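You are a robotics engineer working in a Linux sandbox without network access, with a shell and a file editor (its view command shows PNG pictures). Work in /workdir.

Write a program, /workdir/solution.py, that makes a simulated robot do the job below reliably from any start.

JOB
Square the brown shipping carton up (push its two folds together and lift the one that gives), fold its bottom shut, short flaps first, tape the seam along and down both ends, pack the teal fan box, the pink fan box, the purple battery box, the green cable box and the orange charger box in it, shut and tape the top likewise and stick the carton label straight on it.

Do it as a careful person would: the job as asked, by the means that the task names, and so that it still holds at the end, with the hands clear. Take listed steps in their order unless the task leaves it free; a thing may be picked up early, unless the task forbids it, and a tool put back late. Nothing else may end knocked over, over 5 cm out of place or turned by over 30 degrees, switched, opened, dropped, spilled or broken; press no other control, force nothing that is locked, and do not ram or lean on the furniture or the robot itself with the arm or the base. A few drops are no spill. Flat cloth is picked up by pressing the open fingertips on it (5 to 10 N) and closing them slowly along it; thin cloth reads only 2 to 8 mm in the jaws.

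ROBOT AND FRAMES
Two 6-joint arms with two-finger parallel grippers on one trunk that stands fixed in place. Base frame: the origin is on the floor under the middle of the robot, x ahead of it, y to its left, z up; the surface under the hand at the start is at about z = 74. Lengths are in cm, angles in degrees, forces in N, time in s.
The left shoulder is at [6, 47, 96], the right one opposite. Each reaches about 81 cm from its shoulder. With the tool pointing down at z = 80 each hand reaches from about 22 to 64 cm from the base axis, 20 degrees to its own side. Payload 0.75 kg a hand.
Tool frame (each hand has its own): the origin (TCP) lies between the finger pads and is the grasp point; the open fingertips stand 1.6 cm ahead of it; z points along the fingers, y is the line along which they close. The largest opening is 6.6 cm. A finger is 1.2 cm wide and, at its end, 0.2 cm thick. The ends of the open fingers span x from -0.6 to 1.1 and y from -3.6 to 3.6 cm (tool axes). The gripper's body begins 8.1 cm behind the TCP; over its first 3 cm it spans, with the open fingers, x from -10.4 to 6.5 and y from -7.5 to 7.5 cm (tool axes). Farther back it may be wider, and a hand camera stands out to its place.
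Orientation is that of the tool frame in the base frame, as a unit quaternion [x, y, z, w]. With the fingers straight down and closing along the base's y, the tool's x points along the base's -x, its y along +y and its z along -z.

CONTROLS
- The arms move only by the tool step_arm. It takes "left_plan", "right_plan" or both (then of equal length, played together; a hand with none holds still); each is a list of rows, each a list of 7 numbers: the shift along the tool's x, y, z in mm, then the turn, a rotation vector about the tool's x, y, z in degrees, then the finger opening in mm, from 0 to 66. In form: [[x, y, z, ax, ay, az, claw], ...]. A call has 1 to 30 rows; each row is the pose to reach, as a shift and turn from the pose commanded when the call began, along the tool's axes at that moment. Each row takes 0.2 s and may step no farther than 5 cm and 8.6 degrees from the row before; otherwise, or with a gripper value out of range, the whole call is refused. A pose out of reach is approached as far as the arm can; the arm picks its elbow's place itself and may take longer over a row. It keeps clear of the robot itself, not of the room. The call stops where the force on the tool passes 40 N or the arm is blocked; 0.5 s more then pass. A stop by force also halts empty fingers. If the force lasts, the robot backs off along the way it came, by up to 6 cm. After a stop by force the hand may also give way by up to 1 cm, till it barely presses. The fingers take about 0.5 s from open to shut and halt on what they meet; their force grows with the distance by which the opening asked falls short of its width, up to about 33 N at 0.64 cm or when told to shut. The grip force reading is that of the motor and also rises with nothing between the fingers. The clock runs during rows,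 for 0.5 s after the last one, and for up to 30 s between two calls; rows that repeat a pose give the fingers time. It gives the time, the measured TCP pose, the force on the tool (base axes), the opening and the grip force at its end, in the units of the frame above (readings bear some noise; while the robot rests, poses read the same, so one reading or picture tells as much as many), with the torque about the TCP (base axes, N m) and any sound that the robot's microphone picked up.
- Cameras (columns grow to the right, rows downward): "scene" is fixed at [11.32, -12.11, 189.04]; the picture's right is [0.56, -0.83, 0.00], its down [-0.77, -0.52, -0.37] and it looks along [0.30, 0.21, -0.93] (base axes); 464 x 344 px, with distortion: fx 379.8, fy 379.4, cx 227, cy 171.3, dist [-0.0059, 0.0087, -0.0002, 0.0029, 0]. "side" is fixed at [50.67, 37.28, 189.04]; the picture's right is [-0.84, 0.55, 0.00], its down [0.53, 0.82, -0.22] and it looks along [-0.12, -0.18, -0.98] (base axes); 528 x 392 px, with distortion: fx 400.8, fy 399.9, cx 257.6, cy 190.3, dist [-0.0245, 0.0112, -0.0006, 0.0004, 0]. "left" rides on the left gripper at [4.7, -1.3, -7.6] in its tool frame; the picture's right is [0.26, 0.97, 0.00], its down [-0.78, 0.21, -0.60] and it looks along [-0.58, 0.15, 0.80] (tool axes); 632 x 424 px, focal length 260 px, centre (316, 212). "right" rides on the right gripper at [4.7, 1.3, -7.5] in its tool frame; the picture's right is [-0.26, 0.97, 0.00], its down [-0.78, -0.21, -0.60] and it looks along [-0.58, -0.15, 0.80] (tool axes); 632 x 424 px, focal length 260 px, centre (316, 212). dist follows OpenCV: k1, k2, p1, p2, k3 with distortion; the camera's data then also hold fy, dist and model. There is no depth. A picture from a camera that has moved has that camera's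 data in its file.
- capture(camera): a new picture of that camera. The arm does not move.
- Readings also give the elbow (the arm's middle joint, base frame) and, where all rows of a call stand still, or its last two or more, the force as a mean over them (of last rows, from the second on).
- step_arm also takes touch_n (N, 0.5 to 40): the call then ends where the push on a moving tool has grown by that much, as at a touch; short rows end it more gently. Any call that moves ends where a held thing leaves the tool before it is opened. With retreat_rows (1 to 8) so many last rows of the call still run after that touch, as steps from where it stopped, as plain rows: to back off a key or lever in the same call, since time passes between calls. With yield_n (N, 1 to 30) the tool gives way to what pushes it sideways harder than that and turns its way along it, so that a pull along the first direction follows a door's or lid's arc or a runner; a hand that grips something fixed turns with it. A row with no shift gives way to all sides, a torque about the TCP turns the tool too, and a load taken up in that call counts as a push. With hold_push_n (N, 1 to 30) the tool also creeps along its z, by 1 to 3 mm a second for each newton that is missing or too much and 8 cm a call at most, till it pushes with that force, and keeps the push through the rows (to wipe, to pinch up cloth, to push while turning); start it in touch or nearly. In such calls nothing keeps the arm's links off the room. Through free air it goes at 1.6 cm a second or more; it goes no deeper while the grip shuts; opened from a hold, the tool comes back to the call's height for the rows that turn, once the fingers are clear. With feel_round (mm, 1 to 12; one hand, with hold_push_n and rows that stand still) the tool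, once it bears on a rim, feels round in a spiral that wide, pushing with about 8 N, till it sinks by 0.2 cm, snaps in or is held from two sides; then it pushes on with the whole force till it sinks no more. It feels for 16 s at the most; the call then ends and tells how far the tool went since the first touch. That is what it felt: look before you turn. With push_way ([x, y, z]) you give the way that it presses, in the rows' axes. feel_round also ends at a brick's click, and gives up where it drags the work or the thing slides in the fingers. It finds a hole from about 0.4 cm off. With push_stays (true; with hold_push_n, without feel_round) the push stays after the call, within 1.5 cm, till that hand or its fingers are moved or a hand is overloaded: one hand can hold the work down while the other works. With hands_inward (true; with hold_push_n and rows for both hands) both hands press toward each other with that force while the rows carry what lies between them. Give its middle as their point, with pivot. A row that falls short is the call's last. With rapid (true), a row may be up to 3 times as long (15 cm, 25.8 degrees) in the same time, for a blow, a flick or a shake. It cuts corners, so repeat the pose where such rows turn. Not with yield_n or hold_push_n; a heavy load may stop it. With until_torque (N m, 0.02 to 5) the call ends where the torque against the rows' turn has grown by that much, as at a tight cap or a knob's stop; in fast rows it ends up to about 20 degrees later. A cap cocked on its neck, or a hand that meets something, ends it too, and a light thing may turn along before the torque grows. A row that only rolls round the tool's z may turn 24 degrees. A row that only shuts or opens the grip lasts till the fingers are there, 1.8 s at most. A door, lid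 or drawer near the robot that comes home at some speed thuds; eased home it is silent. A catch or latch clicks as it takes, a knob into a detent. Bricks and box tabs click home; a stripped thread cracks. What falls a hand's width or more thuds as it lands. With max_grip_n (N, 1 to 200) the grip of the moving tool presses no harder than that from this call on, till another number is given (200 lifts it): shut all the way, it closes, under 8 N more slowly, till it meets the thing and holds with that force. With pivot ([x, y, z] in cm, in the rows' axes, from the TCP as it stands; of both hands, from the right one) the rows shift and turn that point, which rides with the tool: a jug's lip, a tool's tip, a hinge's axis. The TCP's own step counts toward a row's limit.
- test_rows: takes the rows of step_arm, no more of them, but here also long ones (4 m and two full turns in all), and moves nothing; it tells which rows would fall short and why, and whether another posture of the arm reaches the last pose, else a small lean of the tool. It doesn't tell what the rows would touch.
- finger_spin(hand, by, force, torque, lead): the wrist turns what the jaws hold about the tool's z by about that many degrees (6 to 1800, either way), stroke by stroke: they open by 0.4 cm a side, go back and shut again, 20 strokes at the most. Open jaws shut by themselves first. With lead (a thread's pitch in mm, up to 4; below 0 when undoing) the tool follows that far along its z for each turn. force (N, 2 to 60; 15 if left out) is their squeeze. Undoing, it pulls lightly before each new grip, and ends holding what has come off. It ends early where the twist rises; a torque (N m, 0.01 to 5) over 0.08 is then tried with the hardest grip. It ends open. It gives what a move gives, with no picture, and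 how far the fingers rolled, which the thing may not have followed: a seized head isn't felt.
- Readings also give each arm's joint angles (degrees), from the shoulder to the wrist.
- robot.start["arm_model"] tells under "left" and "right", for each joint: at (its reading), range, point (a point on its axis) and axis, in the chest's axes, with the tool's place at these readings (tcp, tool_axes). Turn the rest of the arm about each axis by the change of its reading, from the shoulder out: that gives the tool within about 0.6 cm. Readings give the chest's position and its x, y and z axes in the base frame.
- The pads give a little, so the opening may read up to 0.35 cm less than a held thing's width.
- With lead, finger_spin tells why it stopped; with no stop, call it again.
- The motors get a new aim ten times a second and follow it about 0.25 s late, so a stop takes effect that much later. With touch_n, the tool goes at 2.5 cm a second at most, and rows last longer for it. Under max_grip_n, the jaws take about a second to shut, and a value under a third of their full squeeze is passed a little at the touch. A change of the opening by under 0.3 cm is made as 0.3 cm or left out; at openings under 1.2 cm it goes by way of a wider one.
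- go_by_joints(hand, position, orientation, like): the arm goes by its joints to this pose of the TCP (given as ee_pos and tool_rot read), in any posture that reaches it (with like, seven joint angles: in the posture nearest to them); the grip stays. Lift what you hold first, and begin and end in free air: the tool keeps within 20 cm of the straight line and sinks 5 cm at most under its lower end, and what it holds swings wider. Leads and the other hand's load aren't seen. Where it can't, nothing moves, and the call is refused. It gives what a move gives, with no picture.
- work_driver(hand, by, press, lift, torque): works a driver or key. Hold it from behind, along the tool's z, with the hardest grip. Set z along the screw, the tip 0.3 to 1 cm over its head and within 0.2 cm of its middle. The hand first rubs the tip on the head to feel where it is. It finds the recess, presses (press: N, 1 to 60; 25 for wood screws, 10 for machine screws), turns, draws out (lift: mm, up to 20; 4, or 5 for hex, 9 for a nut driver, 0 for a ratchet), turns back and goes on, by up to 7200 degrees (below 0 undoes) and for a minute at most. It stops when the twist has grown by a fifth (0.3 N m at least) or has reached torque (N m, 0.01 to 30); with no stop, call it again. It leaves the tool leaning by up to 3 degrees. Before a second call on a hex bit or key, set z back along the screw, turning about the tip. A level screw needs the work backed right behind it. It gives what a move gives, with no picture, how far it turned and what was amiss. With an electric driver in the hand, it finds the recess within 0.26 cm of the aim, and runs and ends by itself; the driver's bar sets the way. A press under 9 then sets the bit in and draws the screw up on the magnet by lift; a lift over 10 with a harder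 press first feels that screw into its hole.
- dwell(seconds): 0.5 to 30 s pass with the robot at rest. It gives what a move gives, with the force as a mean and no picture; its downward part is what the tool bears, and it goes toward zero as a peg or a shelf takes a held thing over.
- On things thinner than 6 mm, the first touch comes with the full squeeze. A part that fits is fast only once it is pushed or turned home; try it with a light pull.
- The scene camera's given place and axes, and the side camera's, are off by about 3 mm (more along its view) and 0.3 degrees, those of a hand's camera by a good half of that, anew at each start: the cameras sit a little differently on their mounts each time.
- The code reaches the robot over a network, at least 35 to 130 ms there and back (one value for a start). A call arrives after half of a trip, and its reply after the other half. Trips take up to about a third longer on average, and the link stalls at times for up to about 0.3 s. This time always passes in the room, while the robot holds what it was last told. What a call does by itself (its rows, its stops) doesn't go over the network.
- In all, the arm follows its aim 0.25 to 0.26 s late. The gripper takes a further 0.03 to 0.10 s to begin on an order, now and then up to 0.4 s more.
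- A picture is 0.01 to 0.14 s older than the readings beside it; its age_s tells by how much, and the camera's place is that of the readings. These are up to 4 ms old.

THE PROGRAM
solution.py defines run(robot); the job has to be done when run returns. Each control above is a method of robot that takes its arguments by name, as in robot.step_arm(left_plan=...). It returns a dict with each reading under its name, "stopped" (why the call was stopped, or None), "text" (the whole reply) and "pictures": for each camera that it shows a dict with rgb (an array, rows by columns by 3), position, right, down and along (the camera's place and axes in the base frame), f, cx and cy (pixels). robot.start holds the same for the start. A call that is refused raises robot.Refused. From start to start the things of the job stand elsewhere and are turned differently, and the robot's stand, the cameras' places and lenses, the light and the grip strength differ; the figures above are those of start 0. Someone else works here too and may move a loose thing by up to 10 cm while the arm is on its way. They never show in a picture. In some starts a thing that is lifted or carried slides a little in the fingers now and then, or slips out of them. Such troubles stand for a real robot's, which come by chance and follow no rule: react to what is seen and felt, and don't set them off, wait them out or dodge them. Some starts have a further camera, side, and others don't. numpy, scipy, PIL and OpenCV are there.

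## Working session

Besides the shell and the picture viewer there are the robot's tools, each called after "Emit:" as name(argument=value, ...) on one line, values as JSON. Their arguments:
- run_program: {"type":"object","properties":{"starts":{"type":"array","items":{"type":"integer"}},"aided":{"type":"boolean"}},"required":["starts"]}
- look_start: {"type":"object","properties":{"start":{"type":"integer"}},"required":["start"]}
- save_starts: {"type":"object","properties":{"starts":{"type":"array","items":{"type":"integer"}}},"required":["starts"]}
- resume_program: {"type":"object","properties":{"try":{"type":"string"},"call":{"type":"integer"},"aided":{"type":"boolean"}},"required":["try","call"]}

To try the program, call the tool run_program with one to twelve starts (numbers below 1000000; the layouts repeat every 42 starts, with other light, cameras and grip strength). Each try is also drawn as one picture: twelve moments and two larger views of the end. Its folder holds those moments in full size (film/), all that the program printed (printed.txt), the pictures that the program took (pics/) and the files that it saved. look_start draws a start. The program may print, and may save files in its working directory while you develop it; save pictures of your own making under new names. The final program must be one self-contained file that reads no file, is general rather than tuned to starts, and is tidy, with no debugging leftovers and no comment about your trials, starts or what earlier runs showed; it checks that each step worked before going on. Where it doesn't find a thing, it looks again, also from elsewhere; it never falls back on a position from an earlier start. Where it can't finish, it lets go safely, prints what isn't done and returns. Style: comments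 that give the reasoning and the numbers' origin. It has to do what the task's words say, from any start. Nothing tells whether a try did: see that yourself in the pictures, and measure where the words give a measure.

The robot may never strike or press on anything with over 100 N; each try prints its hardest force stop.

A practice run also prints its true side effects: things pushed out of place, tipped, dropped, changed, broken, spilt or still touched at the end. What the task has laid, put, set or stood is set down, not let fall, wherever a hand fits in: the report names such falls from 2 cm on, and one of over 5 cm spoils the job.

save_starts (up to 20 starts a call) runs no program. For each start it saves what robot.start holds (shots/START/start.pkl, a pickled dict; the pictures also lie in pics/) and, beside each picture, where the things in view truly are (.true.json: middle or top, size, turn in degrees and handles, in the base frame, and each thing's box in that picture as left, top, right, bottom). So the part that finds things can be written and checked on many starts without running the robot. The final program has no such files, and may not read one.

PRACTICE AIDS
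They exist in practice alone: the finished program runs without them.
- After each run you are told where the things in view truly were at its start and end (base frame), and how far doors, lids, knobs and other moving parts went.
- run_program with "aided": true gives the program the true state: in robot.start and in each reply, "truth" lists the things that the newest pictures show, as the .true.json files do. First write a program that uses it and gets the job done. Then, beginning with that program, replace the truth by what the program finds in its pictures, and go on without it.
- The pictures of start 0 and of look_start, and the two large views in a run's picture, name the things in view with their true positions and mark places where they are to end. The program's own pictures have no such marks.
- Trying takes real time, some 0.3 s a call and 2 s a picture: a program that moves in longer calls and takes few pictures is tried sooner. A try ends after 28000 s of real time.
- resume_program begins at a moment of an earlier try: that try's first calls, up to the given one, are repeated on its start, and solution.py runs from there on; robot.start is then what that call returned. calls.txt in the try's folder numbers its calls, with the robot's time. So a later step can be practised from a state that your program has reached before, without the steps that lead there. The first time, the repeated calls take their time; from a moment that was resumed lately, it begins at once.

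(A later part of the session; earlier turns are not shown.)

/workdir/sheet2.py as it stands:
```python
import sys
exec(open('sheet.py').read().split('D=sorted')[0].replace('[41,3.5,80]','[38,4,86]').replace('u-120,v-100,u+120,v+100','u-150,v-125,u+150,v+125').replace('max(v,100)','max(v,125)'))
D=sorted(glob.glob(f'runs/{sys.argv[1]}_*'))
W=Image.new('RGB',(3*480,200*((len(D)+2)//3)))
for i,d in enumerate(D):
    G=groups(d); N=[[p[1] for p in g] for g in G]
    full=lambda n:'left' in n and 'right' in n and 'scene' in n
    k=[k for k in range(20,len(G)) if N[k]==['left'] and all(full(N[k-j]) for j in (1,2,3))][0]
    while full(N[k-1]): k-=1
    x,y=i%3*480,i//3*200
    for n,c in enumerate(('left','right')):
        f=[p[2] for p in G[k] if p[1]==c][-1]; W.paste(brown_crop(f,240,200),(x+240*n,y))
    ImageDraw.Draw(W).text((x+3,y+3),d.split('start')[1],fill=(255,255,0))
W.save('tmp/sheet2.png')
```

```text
truly, parts that move: brown shipping carton back bottom flap turns from 90 (shut) to 0 (open) degrees: 0 at the start, -1.5 to 90.3 on the way, 90 at the end; brown shipping carton back wall turns from 90 (shut) to 0 (open) degrees: 178 at the start, 45 to 178 on the way, 88.5 at the end; brown shipping carton right bottom flap turns from 90 (shut) to 0 (open) degrees: -0 at the start, -0.5 to 110.5 on the way, 89.8 at the end; brown shipping carton right wall turns from 90 (shut) to 0 (open) degrees: 2 at the start, 2 to 135 on the way, 91.5 at the end; brown shipping carton front bottom flap turns from 90 (shut) to 0 (open) degrees: 0 at the start, 0 to 90.3 on the way, 90 at the end; brown shipping carton left bottom flap turns from 90 (shut) to 0 (open) degrees: 0 at the start, -1 to 109.1 on the way, 89.8 at the end; brown shipping carton back top flap turns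 from 90 (shut) to 0 (open) degrees: 0 at the start, -19.5 to 90.3 on the way, 90.3 at the end; brown shipping carton left wall turns from 90 (shut) to 0 (open) degrees: 2 at the start, 2 to 135 on the way, 91.5 at the end
The carton is packed and labelled.

start 237: the program ran to its end; ended at 912 s after 592 calls; force stops 0; side effects: none; picture: runs/171_start237/film.png
truly, at the start (base frame, cm): brown shipping carton middle [30.3, 17.1, 74.2], turned -84.0 degrees; teal fan box middle [44.7, 38.5, 77.3], turned -170.0 degrees; brown shipping carton inside top [25.9, 16.7, 83.3], turned -84.0 degrees; pink fan box middle [57.0, 53.5, 77.3], turned 41.0 degrees; purple battery box middle [26.7, 35.9, 75.2], turned 138.0 degrees; green cable box middle [30.1, 45.7, 75.2], turned -101.0 degrees; orange charger box middle [39.1, 56.1, 75.7], turned 172.0 degrees; carton label middle [42.3, -39.1, 81.5], turned -105.0 degrees; brown shipping carton back wall middle [32.2, -0.8, 75.2], turned to 178.0 degrees (shut 90.0, open 0.0); brown shipping carton back bottom flap middle [22.6, -1.8, 75.2], turned to 0.0 degrees (shut 90.0, open 0.0); brown shipping carton right wall middle [32.5, -4.3, 74.5], turned to 2.0 degrees (shut 90.0, open 0.0); brown shipping carton right bottom flap middle [23.3, -5.2, 74.5], turned to -0.0 degrees (shut 90.0, open 0.0); brown shipping carton back top flap middle [41.8, 0.2, 75.2], turned to 0.0 degrees (shut 90.0, open 0.0); brown shipping carton right top flap middle [41.7, -3.3, 74.5], turned to -0.0 degrees (shut 90.0, open 0.0); brown shipping carton front bottom flap middle [20.7, 16.1, 74.2], turned to 0.0 degrees (shut 90.0, open 0.0); brown shipping carton left wall middle [30.0, 20.6, 74.9], turned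 to 2.0 degrees (shut 90.0, open 0.0)
truly, at the end (base frame, cm): brown shipping carton middle [52.9, 1.9, 79.2], turned -98.0 degrees; carton label middle [47.8, 2.7, 84.5], turned -8.0 degrees; brown shipping carton right top flap middle [42.7, -4.8, 83.9], turned to 90.0 degrees (shut 90.0, open 0.0); brown shipping carton right wall middle [42.1, -9.4, 79.2], turned to 90.2 degrees (shut 90.0, open 0.0); brown shipping carton left top flap middle [44.9, 11.2, 83.9], turned to 90.0 degrees (shut 90.0, open 0.0); brown shipping carton back top flap middle [39.3, 3.9, 84.3], turned to 90.3 degrees (shut 90.0, open 0.0); brown shipping carton left wall middle [45.6, 15.8, 79.2], turned to 90.2 degrees (shut 90.0, open 0.0); red tape gun middle [43.8, -19.2, 76.9], turned 21.0 degrees; brown shipping carton back wall middle [34.7, 4.5, 79.2], turned to 89.8 degrees (shut 90.0, open 0.0); brown shipping carton front top flap middle [48.4, 2.5, 84.3], turned to 90.3 degrees (shut 90.0, open 0.0); label feeder middle [44.8, -39.7, 77.7], turned -105.0 degrees
truly, parts that move: brown shipping carton back wall turns from 90 (shut) to 0 (open) degrees: 178 at the start, 45 to 178 on the way, 89.8 at the end; brown shipping carton back bottom flap turns from 90 (shut) to 0 (open) degrees: 0 at the start, -1.5 to 90.3 on the way, 90 at the end; brown shipping carton right wall turns from 90 (shut) to 0 (open) degrees: 2 at the start, 2 to 135 on the way, 90.2 at the end; brown shipping carton right bottom flap turns from 90 (shut) to 0 (open) degrees: -0 at the start, -1.8 to 110.6 on the way, 89.7 at the end; brown shipping carton back top flap turns from 90 (shut) to 0 (open) degrees: 0 at the start, -19 to 90.3 on the way, 90.3 at the end; brown shipping carton right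 top flap turns from 90 (shut) to 0 (open) degrees: -0 at the start, -1.5 to 105.8 on the way, 90 at the end; brown shipping carton front bottom flap turns from 90 (shut) to 0 (open) degrees: 0 at the start, 0 to 90.3 on the way, 90.1 at the end; brown shipping carton left wall turns from 90 (shut) to 0 (open) degrees: 2 at the start, 2 to 135 on the way, 90.2 at the end
While packing the orange box, the fingers missed the orange box.
The carton is packed and labelled.

start 238: the program ran to its end; ended at 908 s after 584 calls; force stops 0; side effects: none; picture: runs/171_start238/film.png
truly, at the start (base frame, cm): brown shipping carton middle [37.5, 15.8, 74.2], turned -68.0 degrees; teal fan box middle [56.9, 26.0, 77.3], turned -88.0 degrees; brown shipping carton inside top [33.4, 14.2, 83.3], turned -68.0 degrees; pink fan box middle [40.6, 52.9, 77.3], turned -87.0 degrees; purple battery box middle [31.4, 59.1, 75.2], turned -110.0 degrees; green cable box middle [51.5, 56.3, 75.2], turned -64.0 degrees; orange charger box middle [38.8, 39.0, 75.7], turned 169.0 degrees; carton label middle [40.3, -40.8, 81.5], turned -55.0 degrees; brown shipping carton back bottom flap middle [35.2, -4.5, 75.2], turned to 0.0 degrees (shut 90.0, open 0.0); brown shipping carton front bottom flap middle [28.6, 12.3, 74.2], turned to 0.0 degrees (shut 90.0, open 0.0); brown shipping carton left bottom flap middle [27.6, 15.7, 74.9], turned to 0.0 degrees (shut 90.0, open 0.0); brown shipping carton back wall middle [44.2, -0.9, 75.2], turned to 178.0 degrees (shut 90.0, open 0.0); brown shipping carton left wall middle [36.2, 19.1, 74.9], turned to 2.0 degrees (shut 90.0, open 0.0); brown shipping carton back top flap middle [53.1, 2.7, 75.2], turned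 to 0.0 degrees (shut 90.0, open 0.0); brown shipping carton front top flap middle [46.5, 19.4, 74.2], turned to 0.0 degrees (shut 90.0, open 0.0); brown shipping carton left top flap middle [44.8, 22.5, 74.9], turned to 0.0 degrees (shut 90.0, open 0.0)
truly, at the end (base frame, cm): brown shipping carton middle [53.6, 1.6, 79.2], turned -98.0 degrees; carton label middle [49.4, 2.2, 84.5], turned -8.0 degrees; brown shipping carton right top flap middle [43.4, -5.1, 83.9], turned to 90.0 degrees (shut 90.0, open 0.0); brown shipping carton right wall middle [42.8, -9.6, 79.2], turned to 90.2 degrees (shut 90.0, open 0.0); brown shipping carton left top flap middle [45.6, 11.0, 83.9], turned to 90.0 degrees (shut 90.0, open 0.0); brown shipping carton back top flap middle [40.0, 3.6, 84.3], turned to 90.3 degrees (shut 90.0, open 0.0); red tape gun middle [43.6, -19.6, 76.9], turned -3.0 degrees; brown shipping carton left wall middle [46.3, 15.5, 79.2], turned to 90.2 degrees (shut 90.0, open 0.0); brown shipping carton back wall middle [35.4, 4.2, 79.2], turned to 89.8 degrees (shut 90.0, open 0.0); brown shipping carton front top flap middle [49.1, 2.2, 84.3], turned to 90.3 degrees (shut 90.0, open 0.0); label feeder middle [42.4, -39.3, 77.7], turned -55.0 degrees
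truly, parts that move: brown shipping carton back bottom flap turns from 90 (shut) to 0 (open) degrees: 0 at the start, -1 to 90.3 on the way, 90 at the end; brown shipping carton front bottom flap turns from 90 (shut) to 0 (open) degrees: 0 at the start, 0 to 90.3 on the way, 90.1 at the end; brown shipping carton left bottom flap turns from 90 (shut) to 0 (open) degrees: 0 at the start, 0 to 109.8 on the way, 89.8 at the end; brown shipping carton back wall turns from 90 (shut) to 0 (open) degrees: 178 at the start, 45 to 178 on the way, 89.8 at the end; brown shipping carton left wall turns from 90 (shut) to 0 (open) degrees: 2 at the start, 2 to 135 on the way, 90.2 at the end; brown shipping carton back top flap turns from 90 (shut) to 0 (open) degrees: 0 at the start, -19.7 to 90.3 on the way, 90.3 at the end; brown shipping carton front top flap turns from 90 (shut) to 0 (open) degrees: 0 at the start, -17.7 to 90.3 on the way, 90.3 at the end; brown shipping carton left top flap turns from 90 (shut) to 0 (open) degrees: 0 at the start, -0.9 to 105.9 on the way, 90 at the end
The carton is packed and labelled.

start 239: the program ran to its end; ended at 966 s after 608 calls; force stops 0; side effects: none; picture: runs/171_start239/film.png
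truly, at the start (base frame, cm): brown shipping carton middle [40.5, 21.0, 74.2], turned -85.0 degrees; teal fan box middle [52.4, 42.7, 77.3], turned -9.0 degrees; brown shipping carton inside top [36.1, 20.6, 83.4], turned -85.0 degrees; pink fan box middle [54.1, 57.0, 77.3], turned -38.0 degrees; purple battery box middle [38.9, 40.6, 75.2], turned 86.0 degrees; green cable box middle [30.4, 47.1, 75.2], turned -16.0 degrees; orange charger box middle [35.2, 57.0, 75.7], turned 72.0 degrees; carton label middle [48.4, -31.5, 81.5], turned -102.0 degrees; brown shipping carton back bottom flap middle [32.4, 2.3, 75.2], turned to 0.0 degrees (shut 90.0, open 0.0); brown shipping carton right bottom flap middle [33.1, -1.2, 74.5], turned to -0.0 degrees (shut 90.0, open 0.0); brown shipping carton back wall middle [42.0, 3.1, 75.2], turned to 178.0 degrees (shut 90.0, open 0.0); brown shipping carton right wall middle [42.3, -0.5, 74.5], turned to 2.0 degrees (shut 90.0, open 0.0); brown shipping carton front bottom flap middle [30.9, 20.2, 74.2], turned to 0.0 degrees (shut 90.0, open 0.0); brown shipping carton left bottom flap middle [31.0, 23.7, 74.9], turned to 0.0 degrees (shut 90.0, open 0.0); brown shipping carton back top flap middle [51.6, 3.9, 75.2], turned to 0.0 degrees (shut 90.0, open 0.0); brown shipping carton left wall middle [40.2, 24.5, 74.9], turned to 2.0 degrees (shut 90.0, open 0.0)
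truly, at the end (base frame, cm): brown shipping carton middle [49.2, 5.4, 79.2], turned -96.0 degrees; carton label middle [44.6, 6.2, 84.5], turned -7.0 degrees; brown shipping carton left top flap middle [40.8, 14.7, 83.9], turned to 90.0 degrees (shut 90.0, open 0.0); brown shipping carton back top flap middle [35.5, 7.4, 84.3], turned to 90.3 degrees (shut 90.0, open 0.0); brown shipping carton right top flap middle [39.4, -1.4, 83.9], turned to 90.0 degrees (shut 90.0, open 0.0); brown shipping carton left wall middle [41.5, 19.3, 79.2], turned to 91.7 degrees (shut 90.0, open 0.0); brown shipping carton right wall middle [38.7, -6.0, 79.2], turned to 91.7 degrees (shut 90.0, open 0.0); brown shipping carton back wall middle [31.0, 7.9, 79.2], turned to 88.3 degrees (shut 90.0, open 0.0); brown shipping carton front top flap middle [44.7, 5.9, 84.3], turned to 90.3 degrees (shut 90.0, open 0.0); red tape gun middle [46.5, -15.3, 76.9], turned 9.0 degrees; label feeder middle [51.0, -32.1, 77.7], turned -102.0 degrees; brown shipping carton front bottom flap middle [44.7, 5.9, 74.2], turned to 90.0 degrees (shut 90.0, open 0.0)
truly, parts that move: brown shipping carton back bottom flap turns from 90 (shut) to 0 (open) degrees: 0 at the start, -1.1 to 90.3 on the way, 90 at the end; brown shipping carton right bottom flap turns from 90 (shut) to 0 (open) degrees: -0 at the start, -0.6 to 110.3 on the way, 89.7 at the end; brown shipping carton back wall turns from 90 (shut) to 0 (open) degrees: 178 at the start, 45 to 178 on the way, 88.3 at the end; brown shipping carton right wall turns from 90 (shut) to 0 (open) degrees: 2 at the start, 2 to 135 on the way, 91.7 at the end; brown shipping carton front bottom flap turns from 90 (shut) to 0 (open) degrees: 0 at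 the start, 0 to 90.3 on the way, 90 at the end; brown shipping carton left bottom flap turns from 90 (shut) to 0 (open) degrees: 0 at the start, -0.2 to 109.8 on the way, 89.8 at the end; brown shipping carton back top flap turns from 90 (shut) to 0 (open) degrees: 0 at the start, -19.2 to 90.3 on the way, 90.3 at the end; brown shipping carton left wall turns from 90 (shut) to 0 (open) degrees: 2 at the start, 2 to 135 on the way, 91.7 at the end
The carton is packed and labelled.

start 240: the program ran to its end; ended at 923 s after 588 calls; force stops 0; side effects: none; picture: runs/171_start240/film.png
truly, at the start (base frame, cm): brown shipping carton middle [53.5, 23.7, 74.2], turned -96.0 degrees; teal fan box middle [61.9, 44.7, 77.3], turned 3.0 degrees; brown shipping carton inside top [49.0, 24.2, 83.3], turned -96.0 degrees; pink fan box middle [62.7, 60.0, 77.3], turned -155.0 degrees; purple battery box middle [43.6, 42.0, 75.2], turned -4.0 degrees; green cable box middle [45.5, 48.6, 75.2], turned -11.0 degrees; orange charger box middle [37.6, 56.8, 75.7], turned 72.0 degrees; carton label middle [50.1, -30.5, 81.5], turned -121.0 degrees; brown shipping carton right bottom flap middle [41.9, 3.4, 74.5], turned to -0.0 degrees (shut 90.0, open 0.0); brown shipping carton back bottom flap middle [41.9, 6.9, 75.2], turned to 0.0 degrees (shut 90.0, open 0.0); brown shipping carton right wall middle [51.1, 2.3, 74.5], turned to 2.0 degrees (shut 90.0, open 0.0); brown shipping carton back wall middle [51.5, 5.8, 75.2], turned to 178.0 degrees (shut 90.0, open 0.0); red tape gun middle [52.5, -16.4, 76.9], turned -8.0 degrees; brown shipping carton back top flap middle [61.0, 4.8, 75.2], turned to 0.0 degrees (shut 90.0, open 0.0);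 brown shipping carton front bottom flap middle [43.9, 24.8, 74.2], turned to 0.0 degrees (shut 90.0, open 0.0); brown shipping carton left bottom flap middle [44.7, 28.2, 74.9], turned to 0.0 degrees (shut 90.0, open 0.0)
truly, at the end (base frame, cm): brown shipping carton middle [50.0, 3.7, 79.2], turned -95.0 degrees; carton label middle [45.8, 4.1, 84.5], turned -5.0 degrees; brown shipping carton right top flap middle [40.2, -3.6, 83.9], turned to 90.0 degrees (shut 90.0, open 0.0); brown shipping carton left top flap middle [41.6, 12.6, 83.9], turned to 90.0 degrees (shut 90.0, open 0.0); brown shipping carton right wall middle [39.8, -8.2, 79.2], turned to 89.9 degrees (shut 90.0, open 0.0); brown shipping carton left wall middle [42.0, 17.1, 79.2], turned to 89.9 degrees (shut 90.0, open 0.0); brown shipping carton back top flap middle [36.3, 4.9, 84.3], turned to 90.3 degrees (shut 90.0, open 0.0); brown shipping carton back wall middle [31.7, 5.2, 79.2], turned to 90.1 degrees (shut 90.0, open 0.0); brown shipping carton front top flap middle [45.5, 4.1, 84.3], turned to 90.3 degrees (shut 90.0, open 0.0); label feeder middle [52.3, -31.8, 77.7], turned -121.0 degrees; red tape gun middle [52.8, -16.3, 76.9], turned -8.0 degrees; brown shipping carton back bottom flap middle [36.3, 4.9, 74.2], turned to 90.0 degrees (shut 90.0, open 0.0)
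truly, parts that move: brown shipping carton right bottom flap turns from 90 (shut) to 0 (open) degrees: -0 at the start, -0.1 to 111 on the way, 89.8 at the end; brown shipping carton back bottom flap turns from 90 (shut) to 0 (open) degrees: 0 at the start, -0.7 to 90.3 on the way, 90 at the end; brown shipping carton right wall turns from 90 (shut) to 0 (open) degrees: 2 at the start, 2 to 135 on the way, 89.9 at the end; brown shipping carton back wall turns from 90 (shut) to 0 (open) degrees: 178 at the start, 45 to 178 on the way, 90.1 at the end; brown shipping carton back top flap turns from 90 (shut) to 0 (open) degrees: 0 at the start, -18.6 to 90.3 on the way, 90.3 at the end; brown shipping carton front bottom flap turns from 90 (shut) to 0 (open) degrees: 0 at the start, 0 to 90.3 on the way, 90 at the end; brown shipping carton left bottom flap turns from 90 (shut) to 0 (open) degrees: 0 at the start, -0.7 to 109.9 on the way, 89.8 at the end; brown shipping carton left wall turns from 90 (shut) to 0 (open) degrees: 2 at the start, 2 to 135 on the way, 89.9 at the end
The carton is packed and labelled.

start 241: the program ran to its end; ended at 883 s after 575 calls; force stops 0; side effects: none; picture: runs/171_start241/film.png
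truly, at the start (base frame, cm): brown shipping carton middle [40.7, 12.4, 74.2], turned -98.0 degrees; teal fan box middle [57.5, 32.9, 77.3], turned -4.0 degrees; brown shipping carton inside top [36.3, 13.1, 83.3], turned -98.0 degrees; pink fan box middle [53.5, 43.2, 77.3], turned 4.0 degrees; purple battery box middle [37.8, 35.9, 75.2], turned 160.0 degrees; green cable box middle [61.3, 51.8, 75.2], turned -172.0 degrees; orange charger box middle [38.7, 53.7, 75.7], turned 56.0 degrees; carton label middle [49.8, -43.4, 81.5], turned -101.0 degrees; brown shipping carton back bottom flap middle [28.6, -4.0, 75.2], turned to 0.0 degrees (shut 90.0, open 0.0); brown shipping carton back wall middle [38.1, -5.4, 75.2], turned to 178.0 degrees (shut 90.0, open 0.0); brown shipping carton left bottom flap middle [32.1, 17.2, 74.9], turned to 0.0 degrees (shut 90.0, open 0.0); brown shipping carton front bottom flap middle [31.2, 13.8, 74.2], turned to 0.0 degrees (shut 90.0, open 0.0); brown shipping carton left wall middle [41.2, 15.9, 74.9], turned to 2.0 degrees (shut 90.0, open 0.0); brown shipping carton back top flap middle [47.7, -6.8, 75.2], turned to 0.0 degrees (shut 90.0, open 0.0); brown shipping carton left top flap middle [50.4, 14.6, 74.9], turned to 0.0 degrees (shut 90.0, open 0.0); brown shipping carton front top flap middle [50.3, 11.0, 74.2], turned to 0.0 degrees (shut 90.0, open 0.0)
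truly, at the end (base frame, cm): brown shipping carton middle [49.3, 2.4, 79.2], turned -98.0 degrees; carton label middle [44.9, 3.6, 84.5], turned -8.0 degrees; brown shipping carton right top flap middle [39.0, -4.5, 83.9], turned to 90.0 degrees (shut 90.0, open 0.0); brown shipping carton right wall middle [38.5, -9.0, 79.2], turned to 89.3 degrees (shut 90.0, open 0.0); brown shipping carton left top flap middle [41.3, 11.6, 83.9], turned to 90.0 degrees (shut 90.0, open 0.0); brown shipping carton back top flap middle [35.6, 4.1, 84.3], turned to 90.3 degrees (shut 90.0, open 0.0); brown shipping carton left wall middle [41.9, 16.1, 79.2], turned to 89.3 degrees (shut 90.0, open 0.0); brown shipping carton front top flap middle [44.8, 3.0, 84.3], turned to 90.3 degrees (shut 90.0, open 0.0); brown shipping carton back wall middle [31.1, 4.7, 79.2], turned to 90.7 degrees (shut 90.0, open 0.0); red tape gun middle [51.0, -25.5, 76.9], turned -2.0 degrees
truly, parts that move: brown shipping carton back bottom flap turns from 90 (shut) to 0 (open) degrees: 0 at the start, -1.2 to 90.3 on the way, 90 at the end; brown shipping carton back wall turns from 90 (shut) to 0 (open) degrees: 178 at the start, 45 to 178 on the way, 90.7 at the end; brown shipping carton left bottom flap turns from 90 (shut) to 0 (open) degrees: 0 at the start, -0.6 to 109.4 on the way, 89.8 at the end; brown shipping carton front bottom flap turns from 90 (shut) to 0 (open) degrees: 0 at the start, 0 to 90.4 on the way, 90 at the end; brown shipping carton left wall turns from 90 (shut) to 0 (open) degrees: 2 at the start, 2 to 135 on the way, 89.3 at the end; brown shipping carton back top flap turns from 90 (shut) to 0 (open) degrees: 0 at the start, -17.4 to 90.3 on the way, 90.3 at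 the end; brown shipping carton left top flap turns from 90 (shut) to 0 (open) degrees: 0 at the start, -1.4 to 105.9 on the way, 90 at the end; brown shipping carton front top flap turns from 90 (shut) to 0 (open) degrees: 0 at the start, -18.7 to 90.3 on the way, 90.3 at the end
The carton is packed and labelled.

start 242: the program ran to its end; ended at 900 s after 588 calls; force stops 0; side effects: none; picture: runs/171_start242/film.png
truly, at the start (base frame, cm): brown shipping carton middle [41.0, 12.6, 74.2], turned -88.0 degrees; teal fan box middle [51.7, 33.5, 77.3], turned -10.0 degrees; brown shipping carton inside top [36.6, 12.4, 83.3], turned -88.0 degrees; pink fan box middle [60.9, 46.8, 77.3], turned 176.0 degrees; purple battery box middle [36.6, 29.0, 75.2], turned 3.0 degrees; green cable box middle [33.4, 36.3, 75.2], turned 7.0 degrees; orange charger box middle [41.9, 49.6, 75.7], turned -71.0 degrees; carton label middle [44.2, -44.6, 81.5], turned -72.0 degrees; brown shipping carton back bottom flap middle [32.2, -5.8, 75.2], turned to 0.0 degrees (shut 90.0, open 0.0); brown shipping carton back wall middle [41.8, -5.4, 75.2], turned to 178.0 degrees (shut 90.0, open 0.0); brown shipping carton right bottom flap middle [32.7, -9.3, 74.5], turned to -0.0 degrees (shut 90.0, open 0.0); brown shipping carton right wall middle [41.9, -8.9, 74.5], turned to 2.0 degrees (shut 90.0, open 0.0); brown shipping carton front bottom flap middle [31.4, 12.2, 74.2], turned to 0.0 degrees (shut 90.0, open 0.0); brown shipping carton back top flap middle [51.4, -5.0, 75.2], turned to 0.0 degrees (shut 90.0, open 0.0); brown shipping carton left bottom flap middle [31.6, 15.7, 74.9], turned to 0.0 degrees (shut 90.0, open 0.0); brown shipping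 carton left wall middle [40.9, 16.1, 74.9], turned to 2.0 degrees (shut 90.0, open 0.0)
truly, at the end (base frame, cm): brown shipping carton middle [49.4, 3.2, 79.2], turned -97.0 degrees; carton label middle [45.5, 4.1, 84.5], turned -7.0 degrees; brown shipping carton right top flap middle [39.4, -3.8, 83.9], turned to 90.0 degrees (shut 90.0, open 0.0); brown shipping carton left top flap middle [41.2, 12.4, 83.9], turned to 90.0 degrees (shut 90.0, open 0.0); brown shipping carton right wall middle [38.8, -8.3, 79.2], turned to 90.4 degrees (shut 90.0, open 0.0); brown shipping carton left wall middle [41.8, 16.9, 79.2], turned to 90.4 degrees (shut 90.0, open 0.0); brown shipping carton back top flap middle [35.7, 4.9, 84.3], turned to 90.3 degrees (shut 90.0, open 0.0); brown shipping carton front top flap middle [44.9, 3.7, 84.3], turned to 90.3 degrees (shut 90.0, open 0.0); brown shipping carton back wall middle [31.2, 5.5, 79.2], turned to 89.6 degrees (shut 90.0, open 0.0); red tape gun middle [48.2, -26.5, 76.9], turned 4.0 degrees; label feeder middle [46.7, -43.8, 77.7], turned -72.0 degrees
truly, parts that move: brown shipping carton back bottom flap turns from 90 (shut) to 0 (open) degrees: 0 at the start, -1.2 to 90.3 on the way, 90 at the end; brown shipping carton back wall turns from 90 (shut) to 0 (open) degrees: 178 at the start, 45 to 178 on the way, 89.6 at the end; brown shipping carton right bottom flap turns from 90 (shut) to 0 (open) degrees: -0 at the start, -0.1 to 111.7 on the way, 89.7 at the end; brown shipping carton right wall turns from 90 (shut) to 0 (open) degrees: 2 at the start, 2 to 135 on the way, 90.4 at the end; brown shipping carton front bottom flap turns from 90 (shut) to 0 (open) degrees: 0 at the start, 0 to 90.3 on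 the way, 90 at the end; brown shipping carton back top flap turns from 90 (shut) to 0 (open) degrees: 0 at the start, -17.9 to 90.3 on the way, 90.3 at the end; brown shipping carton left bottom flap turns from 90 (shut) to 0 (open) degrees: 0 at the start, 0 to 109.6 on the way, 89.8 at the end; brown shipping carton left wall turns from 90 (shut) to 0 (open) degrees: 2 at the start, 2 to 135 on the way, 90.4 at the end
The carton is packed and labelled.

start 243: the program ran to its end; ended at 1005 s after 625 calls; force stops 0; side effects: none; picture: runs/171_start243/film.png
truly, at the start (base frame, cm): brown shipping carton middle [40.9, 9.7, 74.2], turned -92.0 degrees; teal fan box middle [49.3, 31.6, 77.3], turned -2.0 degrees; brown shipping carton inside top [36.4, 9.9, 83.3], turned -92.0 degrees; pink fan box middle [52.3, 43.8, 77.3], turned -15.0 degrees; purple battery box middle [30.6, 30.1, 75.2], turned -28.0 degrees; green cable box middle [28.4, 56.5, 75.2], turned -166.0 degrees; orange charger box middle [31.8, 45.1, 75.7], turned -123.0 degrees; carton label middle [60.7, -33.8, 81.5], turned -74.0 degrees; brown shipping carton front bottom flap middle [31.2, 10.1, 74.2], turned to 0.0 degrees (shut 90.0, open 0.0); brown shipping carton left bottom flap middle [31.8, 13.6, 74.9], turned to 0.0 degrees (shut 90.0, open 0.0); brown shipping carton back bottom flap middle [30.5, -7.9, 75.2], turned to 0.0 degrees (shut 90.0, open 0.0); brown shipping carton left wall middle [41.0, 13.2, 74.9], turned to 2.0 degrees (shut 90.0, open 0.0); brown shipping carton right bottom flap middle [30.8, -11.4, 74.5], turned to -0.0 degrees (shut 90.0, open 0.0); brown shipping carton back wall middle [40.1, -8.3, 75.2], turned to 178.0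 degrees (shut 90.0, open 0.0); brown shipping carton left top flap middle [50.2, 12.8, 74.9], turned to 0.0 degrees (shut 90.0, open 0.0); brown shipping carton front top flap middle [50.5, 9.3, 74.2], turned to 0.0 degrees (shut 90.0, open 0.0)
truly, at the end (base frame, cm): brown shipping carton middle [48.8, 3.6, 79.2], turned -96.0 degrees; carton label middle [44.5, 4.1, 84.5], turned -6.0 degrees; brown shipping carton right top flap middle [38.7, -3.6, 83.9], turned to 90.0 degrees (shut 90.0, open 0.0); brown shipping carton left top flap middle [40.6, 12.6, 83.9], turned to 90.0 degrees (shut 90.0, open 0.0); brown shipping carton right wall middle [38.2, -8.1, 79.2], turned to 89.2 degrees (shut 90.0, open 0.0); brown shipping carton left wall middle [41.0, 17.1, 79.2], turned to 89.2 degrees (shut 90.0, open 0.0); brown shipping carton back top flap middle [35.0, 4.9, 84.3], turned to 90.0 degrees (shut 90.0, open 0.0); red tape gun middle [39.1, -27.4, 76.9], turned 6.0 degrees; brown shipping carton back wall middle [30.5, 5.4, 79.2], turned to 90.8 degrees (shut 90.0, open 0.0); brown shipping carton front top flap middle [44.2, 4.1, 84.3], turned to 90.3 degrees (shut 90.0, open 0.0)
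truly, parts that move: brown shipping carton front bottom flap turns from 90 (shut) to 0 (open) degrees: 0 at the start, 0 to 90.5 on the way, 89.9 at the end; brown shipping carton left bottom flap turns from 90 (shut) to 0 (open) degrees: 0 at the start, -0.2 to 109.6 on the way, 89.8 at the end; brown shipping carton back bottom flap turns from 90 (shut) to 0 (open) degrees: 0 at the start, -1.1 to 90.3 on the way, 90 at the end; brown shipping carton left wall turns from 90 (shut) to 0 (open) degrees: 2 at the start, 2 to 135 on the way, 89.2 at the end; brown shipping carton right bottom flap turns from 90 (shut) to 0 (open) degrees: -0 at the start, -1.1 to 110.7 on the way, 89.7 at the end; brown shipping carton back wall turns from 90 (shut) to 0 (open) degrees: 178 at the start, 45 to 178 on the way, 90.8 at the end; brown shipping carton left top flap turns from 90 (shut) to 0 (open) degrees: 0 at the start, -0.5 to 105.9 on the way, 90 at the end; brown shipping carton front top flap turns from 90 (shut) to 0 (open) degrees: 0 at the start, -18.6 to 90.3 on the way, 90.3 at the end
While taping, the arm was stopped: stopped in row 8 (right hand): the held thing left the tool; the commanded pose is now the measured one.
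The carton is packed and labelled.

start 244: the program ran to its end; ended at 937 s after 612 calls; force stops 0; side effects: none; picture: runs/171_start244/film.png
truly, at the start (base frame, cm): brown shipping carton middle [39.0, 14.0, 74.2], turned -90.0 degrees; teal fan box middle [48.0, 33.5, 77.3], turned 0.0 degrees; brown shipping carton inside top [34.5, 14.0, 83.3], turned -90.0 degrees; pink fan box middle [43.2, 48.7, 77.3], turned 94.0 degrees; purple battery box middle [31.0, 32.2, 75.2], turned 0.0 degrees; green cable box middle [26.3, 43.6, 75.2], turned -119.0 degrees; orange charger box middle [27.3, 53.5, 75.7], turned -107.0 degrees; carton label middle [49.5, -39.0, 81.5], turned -90.0 degrees; brown shipping carton back wall middle [39.0, -4.0, 75.2], turned to 178.0 degrees (shut 90.0, open 0.0); brown shipping carton back bottom flap middle [29.4, -4.0, 75.2], turned to 0.0 degrees (shut 90.0, open 0.0); brown shipping carton back top flap middle [48.6, -4.0, 75.2], turned to 0.0 degrees (shut 90.0, open 0.0); brown shipping carton front bottom flap middle [29.4, 14.0, 74.2], turned to 0.0 degrees (shut 90.0, open 0.0); brown shipping carton left wall middle [39.0, 17.5, 74.9], turned to 2.0 degrees (shut 90.0, open 0.0); brown shipping carton left bottom flap middle [29.8, 17.5, 74.9], turned to 0.0 degrees (shut 90.0, open 0.0); brown shipping carton front top flap middle [48.6, 14.0, 74.2], turned to 0.0 degrees (shut 90.0, open 0.0); brown shipping carton left top flap middle [48.2, 17.5, 74.9], turned to 0.0 degrees (shut 90.0, open 0.0)
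truly, at the end (base frame, cm): brown shipping carton middle [47.6, 4.5, 79.2], turned -92.0 degrees; carton label middle [43.2, 4.7, 84.5], turned -2.0 degrees; brown shipping carton left top flap middle [38.8, 12.9, 83.9], turned to 90.0 degrees (shut 90.0, open 0.0); brown shipping carton right top flap middle [38.1, -3.3, 83.9], turned to 90.0 degrees (shut 90.0, open 0.0); brown shipping carton left wall middle [38.9, 17.5, 79.2], turned to 89.5 degrees (shut 90.0, open 0.0); brown shipping carton right wall middle [38.0, -7.9, 79.2], turned to 89.5 degrees (shut 90.0, open 0.0); brown shipping carton back top flap middle [33.8, 4.9, 84.3], turned to 90.3 degrees (shut 90.0, open 0.0); red tape gun middle [40.7, -25.9, 76.9], turned 10.0 degrees; brown shipping carton front top flap middle [43.1, 4.7, 84.3], turned to 90.3 degrees (shut 90.0, open 0.0); brown shipping carton back wall middle [29.3, 5.1, 79.2], turned to 90.5 degrees (shut 90.0, open 0.0); label feeder middle [52.1, -39.0, 77.7], turned -90.0 degrees
truly, parts that move: brown shipping carton back wall turns from 90 (shut) to 0 (open) degrees: 178 at the start, 45 to 178 on the way, 90.5 at the end; brown shipping carton back bottom flap turns from 90 (shut) to 0 (open) degrees: 0 at the start, -0.1 to 90.3 on the way, 90 at the end; brown shipping carton back top flap turns from 90 (shut) to 0 (open) degrees: 0 at the start, -17.5 to 90.3 on the way, 90.3 at the end; brown shipping carton front bottom flap turns from 90 (shut) to 0 (open) degrees: 0 at the start, 0 to 90.3 on the way, 90 at the end; brown shipping carton left wall turns from 90 (shut) to 0 (open) degrees: 2 at the start, 2 to 135 on the way, 89.5 at the end; brown shipping carton left bottom flap turns from 90 (shut) to 0 (open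) degrees: 0 at the start, -1.5 to 109.7 on the way, 89.8 at the end; brown shipping carton front top flap turns from 90 (shut) to 0 (open) degrees: 0 at the start, -17.2 to 90.3 on the way, 90.3 at the end; brown shipping carton left top flap turns from 90 (shut) to 0 (open) degrees: 0 at the start, -1.3 to 105.9 on the way, 90 at the end
The carton is packed and labelled.

start 245: the program ran to its end; ended at 928 s after 565 calls; force stops 0; side effects: none; picture: runs/171_start245/film.png
truly, at the start (base frame, cm): brown shipping carton middle [34.0, 14.0, 74.2], turned -90.0 degrees; teal fan box middle [43.0, 33.5, 77.3], turned 0.0 degrees; brown shipping carton inside top [29.5, 14.0, 83.3], turned -90.0 degrees; pink fan box middle [52.7, 42.4, 77.3], turned 4.0 degrees; purple battery box middle [45.2, 52.1, 75.2], turned -91.0 degrees; green cable box middle [53.7, 24.4, 75.2], turned 107.0 degrees; orange charger box middle [25.4, 50.4, 75.7], turned -13.0 degrees; carton label middle [44.5, -39.0, 81.5], turned -90.0 degrees; brown shipping carton back bottom flap middle [24.4, -4.0, 75.2], turned to 0.0 degrees (shut 90.0, open 0.0); brown shipping carton back wall middle [34.0, -4.0, 75.2], turned to 178.0 degrees (shut 90.0, open 0.0); brown shipping carton right bottom flap middle [24.8, -7.5, 74.5], turned to -0.0 degrees (shut 90.0, open 0.0); brown shipping carton right wall middle [34.0, -7.5, 74.5], turned to 2.0 degrees (shut 90.0, open 0.0); brown shipping carton front bottom flap middle [24.4, 14.0, 74.2], turned to 0.0 degrees (shut 90.0, open 0.0); brown shipping carton back top flap middle [43.6, -4.0, 75.2], turned to 0.0 degrees (shut 90.0, open 0.0); brown shipping carton left bottom flap middle [24.8, 17.5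, 74.9], turned to 0.0 degrees (shut 90.0, open 0.0); brown shipping carton left wall middle [34.0, 17.5, 74.9], turned to 2.0 degrees (shut 90.0, open 0.0)
truly, at the end (base frame, cm): brown shipping carton middle [49.8, 1.0, 79.2], turned -100.0 degrees; carton label middle [45.2, 2.3, 84.5], turned -10.0 degrees; brown shipping carton right top flap middle [39.4, -5.2, 83.9], turned to 90.0 degrees (shut 90.0, open 0.0); brown shipping carton right wall middle [38.5, -9.7, 79.2], turned to 90.8 degrees (shut 90.0, open 0.0); brown shipping carton left top flap middle [42.1, 10.8, 83.9], turned to 90.0 degrees (shut 90.0, open 0.0); red tape gun middle [35.6, -26.0, 76.9], turned 10.0 degrees; brown shipping carton back top flap middle [36.2, 3.8, 84.3], turned to 90.3 degrees (shut 90.0, open 0.0); brown shipping carton left wall middle [43.0, 15.3, 79.2], turned to 90.8 degrees (shut 90.0, open 0.0); brown shipping carton front top flap middle [45.3, 1.8, 84.3], turned to 90.3 degrees (shut 90.0, open 0.0); brown shipping carton back wall middle [31.7, 4.6, 79.2], turned to 89.2 degrees (shut 90.0, open 0.0); label feeder middle [47.1, -39.0, 77.7], turned -90.0 degrees; brown shipping carton back bottom flap middle [36.2, 3.8, 74.2], turned to 90.0 degrees (shut 90.0, open 0.0)
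truly, parts that move: brown shipping carton back bottom flap turns from 90 (shut) to 0 (open) degrees: 0 at the start, -1.5 to 90.3 on the way, 90 at the end; brown shipping carton back wall turns from 90 (shut) to 0 (open) degrees: 178 at the start, 45 to 178 on the way, 89.2 at the end; brown shipping carton right bottom flap turns from 90 (shut) to 0 (open) degrees: -0 at the start, -0.1 to 110.5 on the way, 89.8 at the end; brown shipping carton right wall turns from 90 (shut) to 0 (open) degrees: 2 at the start, 2 to 135 on the way, 90.8 at the end; brown shipping carton front bottom flap turns from 90 (shut) to 0 (open) degrees: 0 at the start, 0 to 90.3 on the way, 90 at the end; brown shipping carton back top flap turns from 90 (shut) to 0 (open) degrees: 0 at the start, -17.7 to 90.3 on the way, 90.3 at the end; brown shipping carton left bottom flap turns from 90 (shut) to 0 (open) degrees: 0 at the start, -0.4 to 110.1 on the way, 89.8 at the end; brown shipping carton left wall turns from 90 (shut) to 0 (open) degrees: 2 at the start, 2 to 135 on the way, 90.8 at the end
The carton is packed and labelled.
```

```bash
cd /workdir && cmp solution.py tmp/final170.py && echo same && python3 sheet.py 171 && python3 sheet2.py 171 && ls -la tmp/sheet.png tmp/sheet2.png
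```

```text
same
-rw-r--r-- 1 agent agent 2778807 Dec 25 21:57 tmp/sheet.png
-rw-r--r-- 1 agent agent 1705307 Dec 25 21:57 tmp/sheet2.png
```

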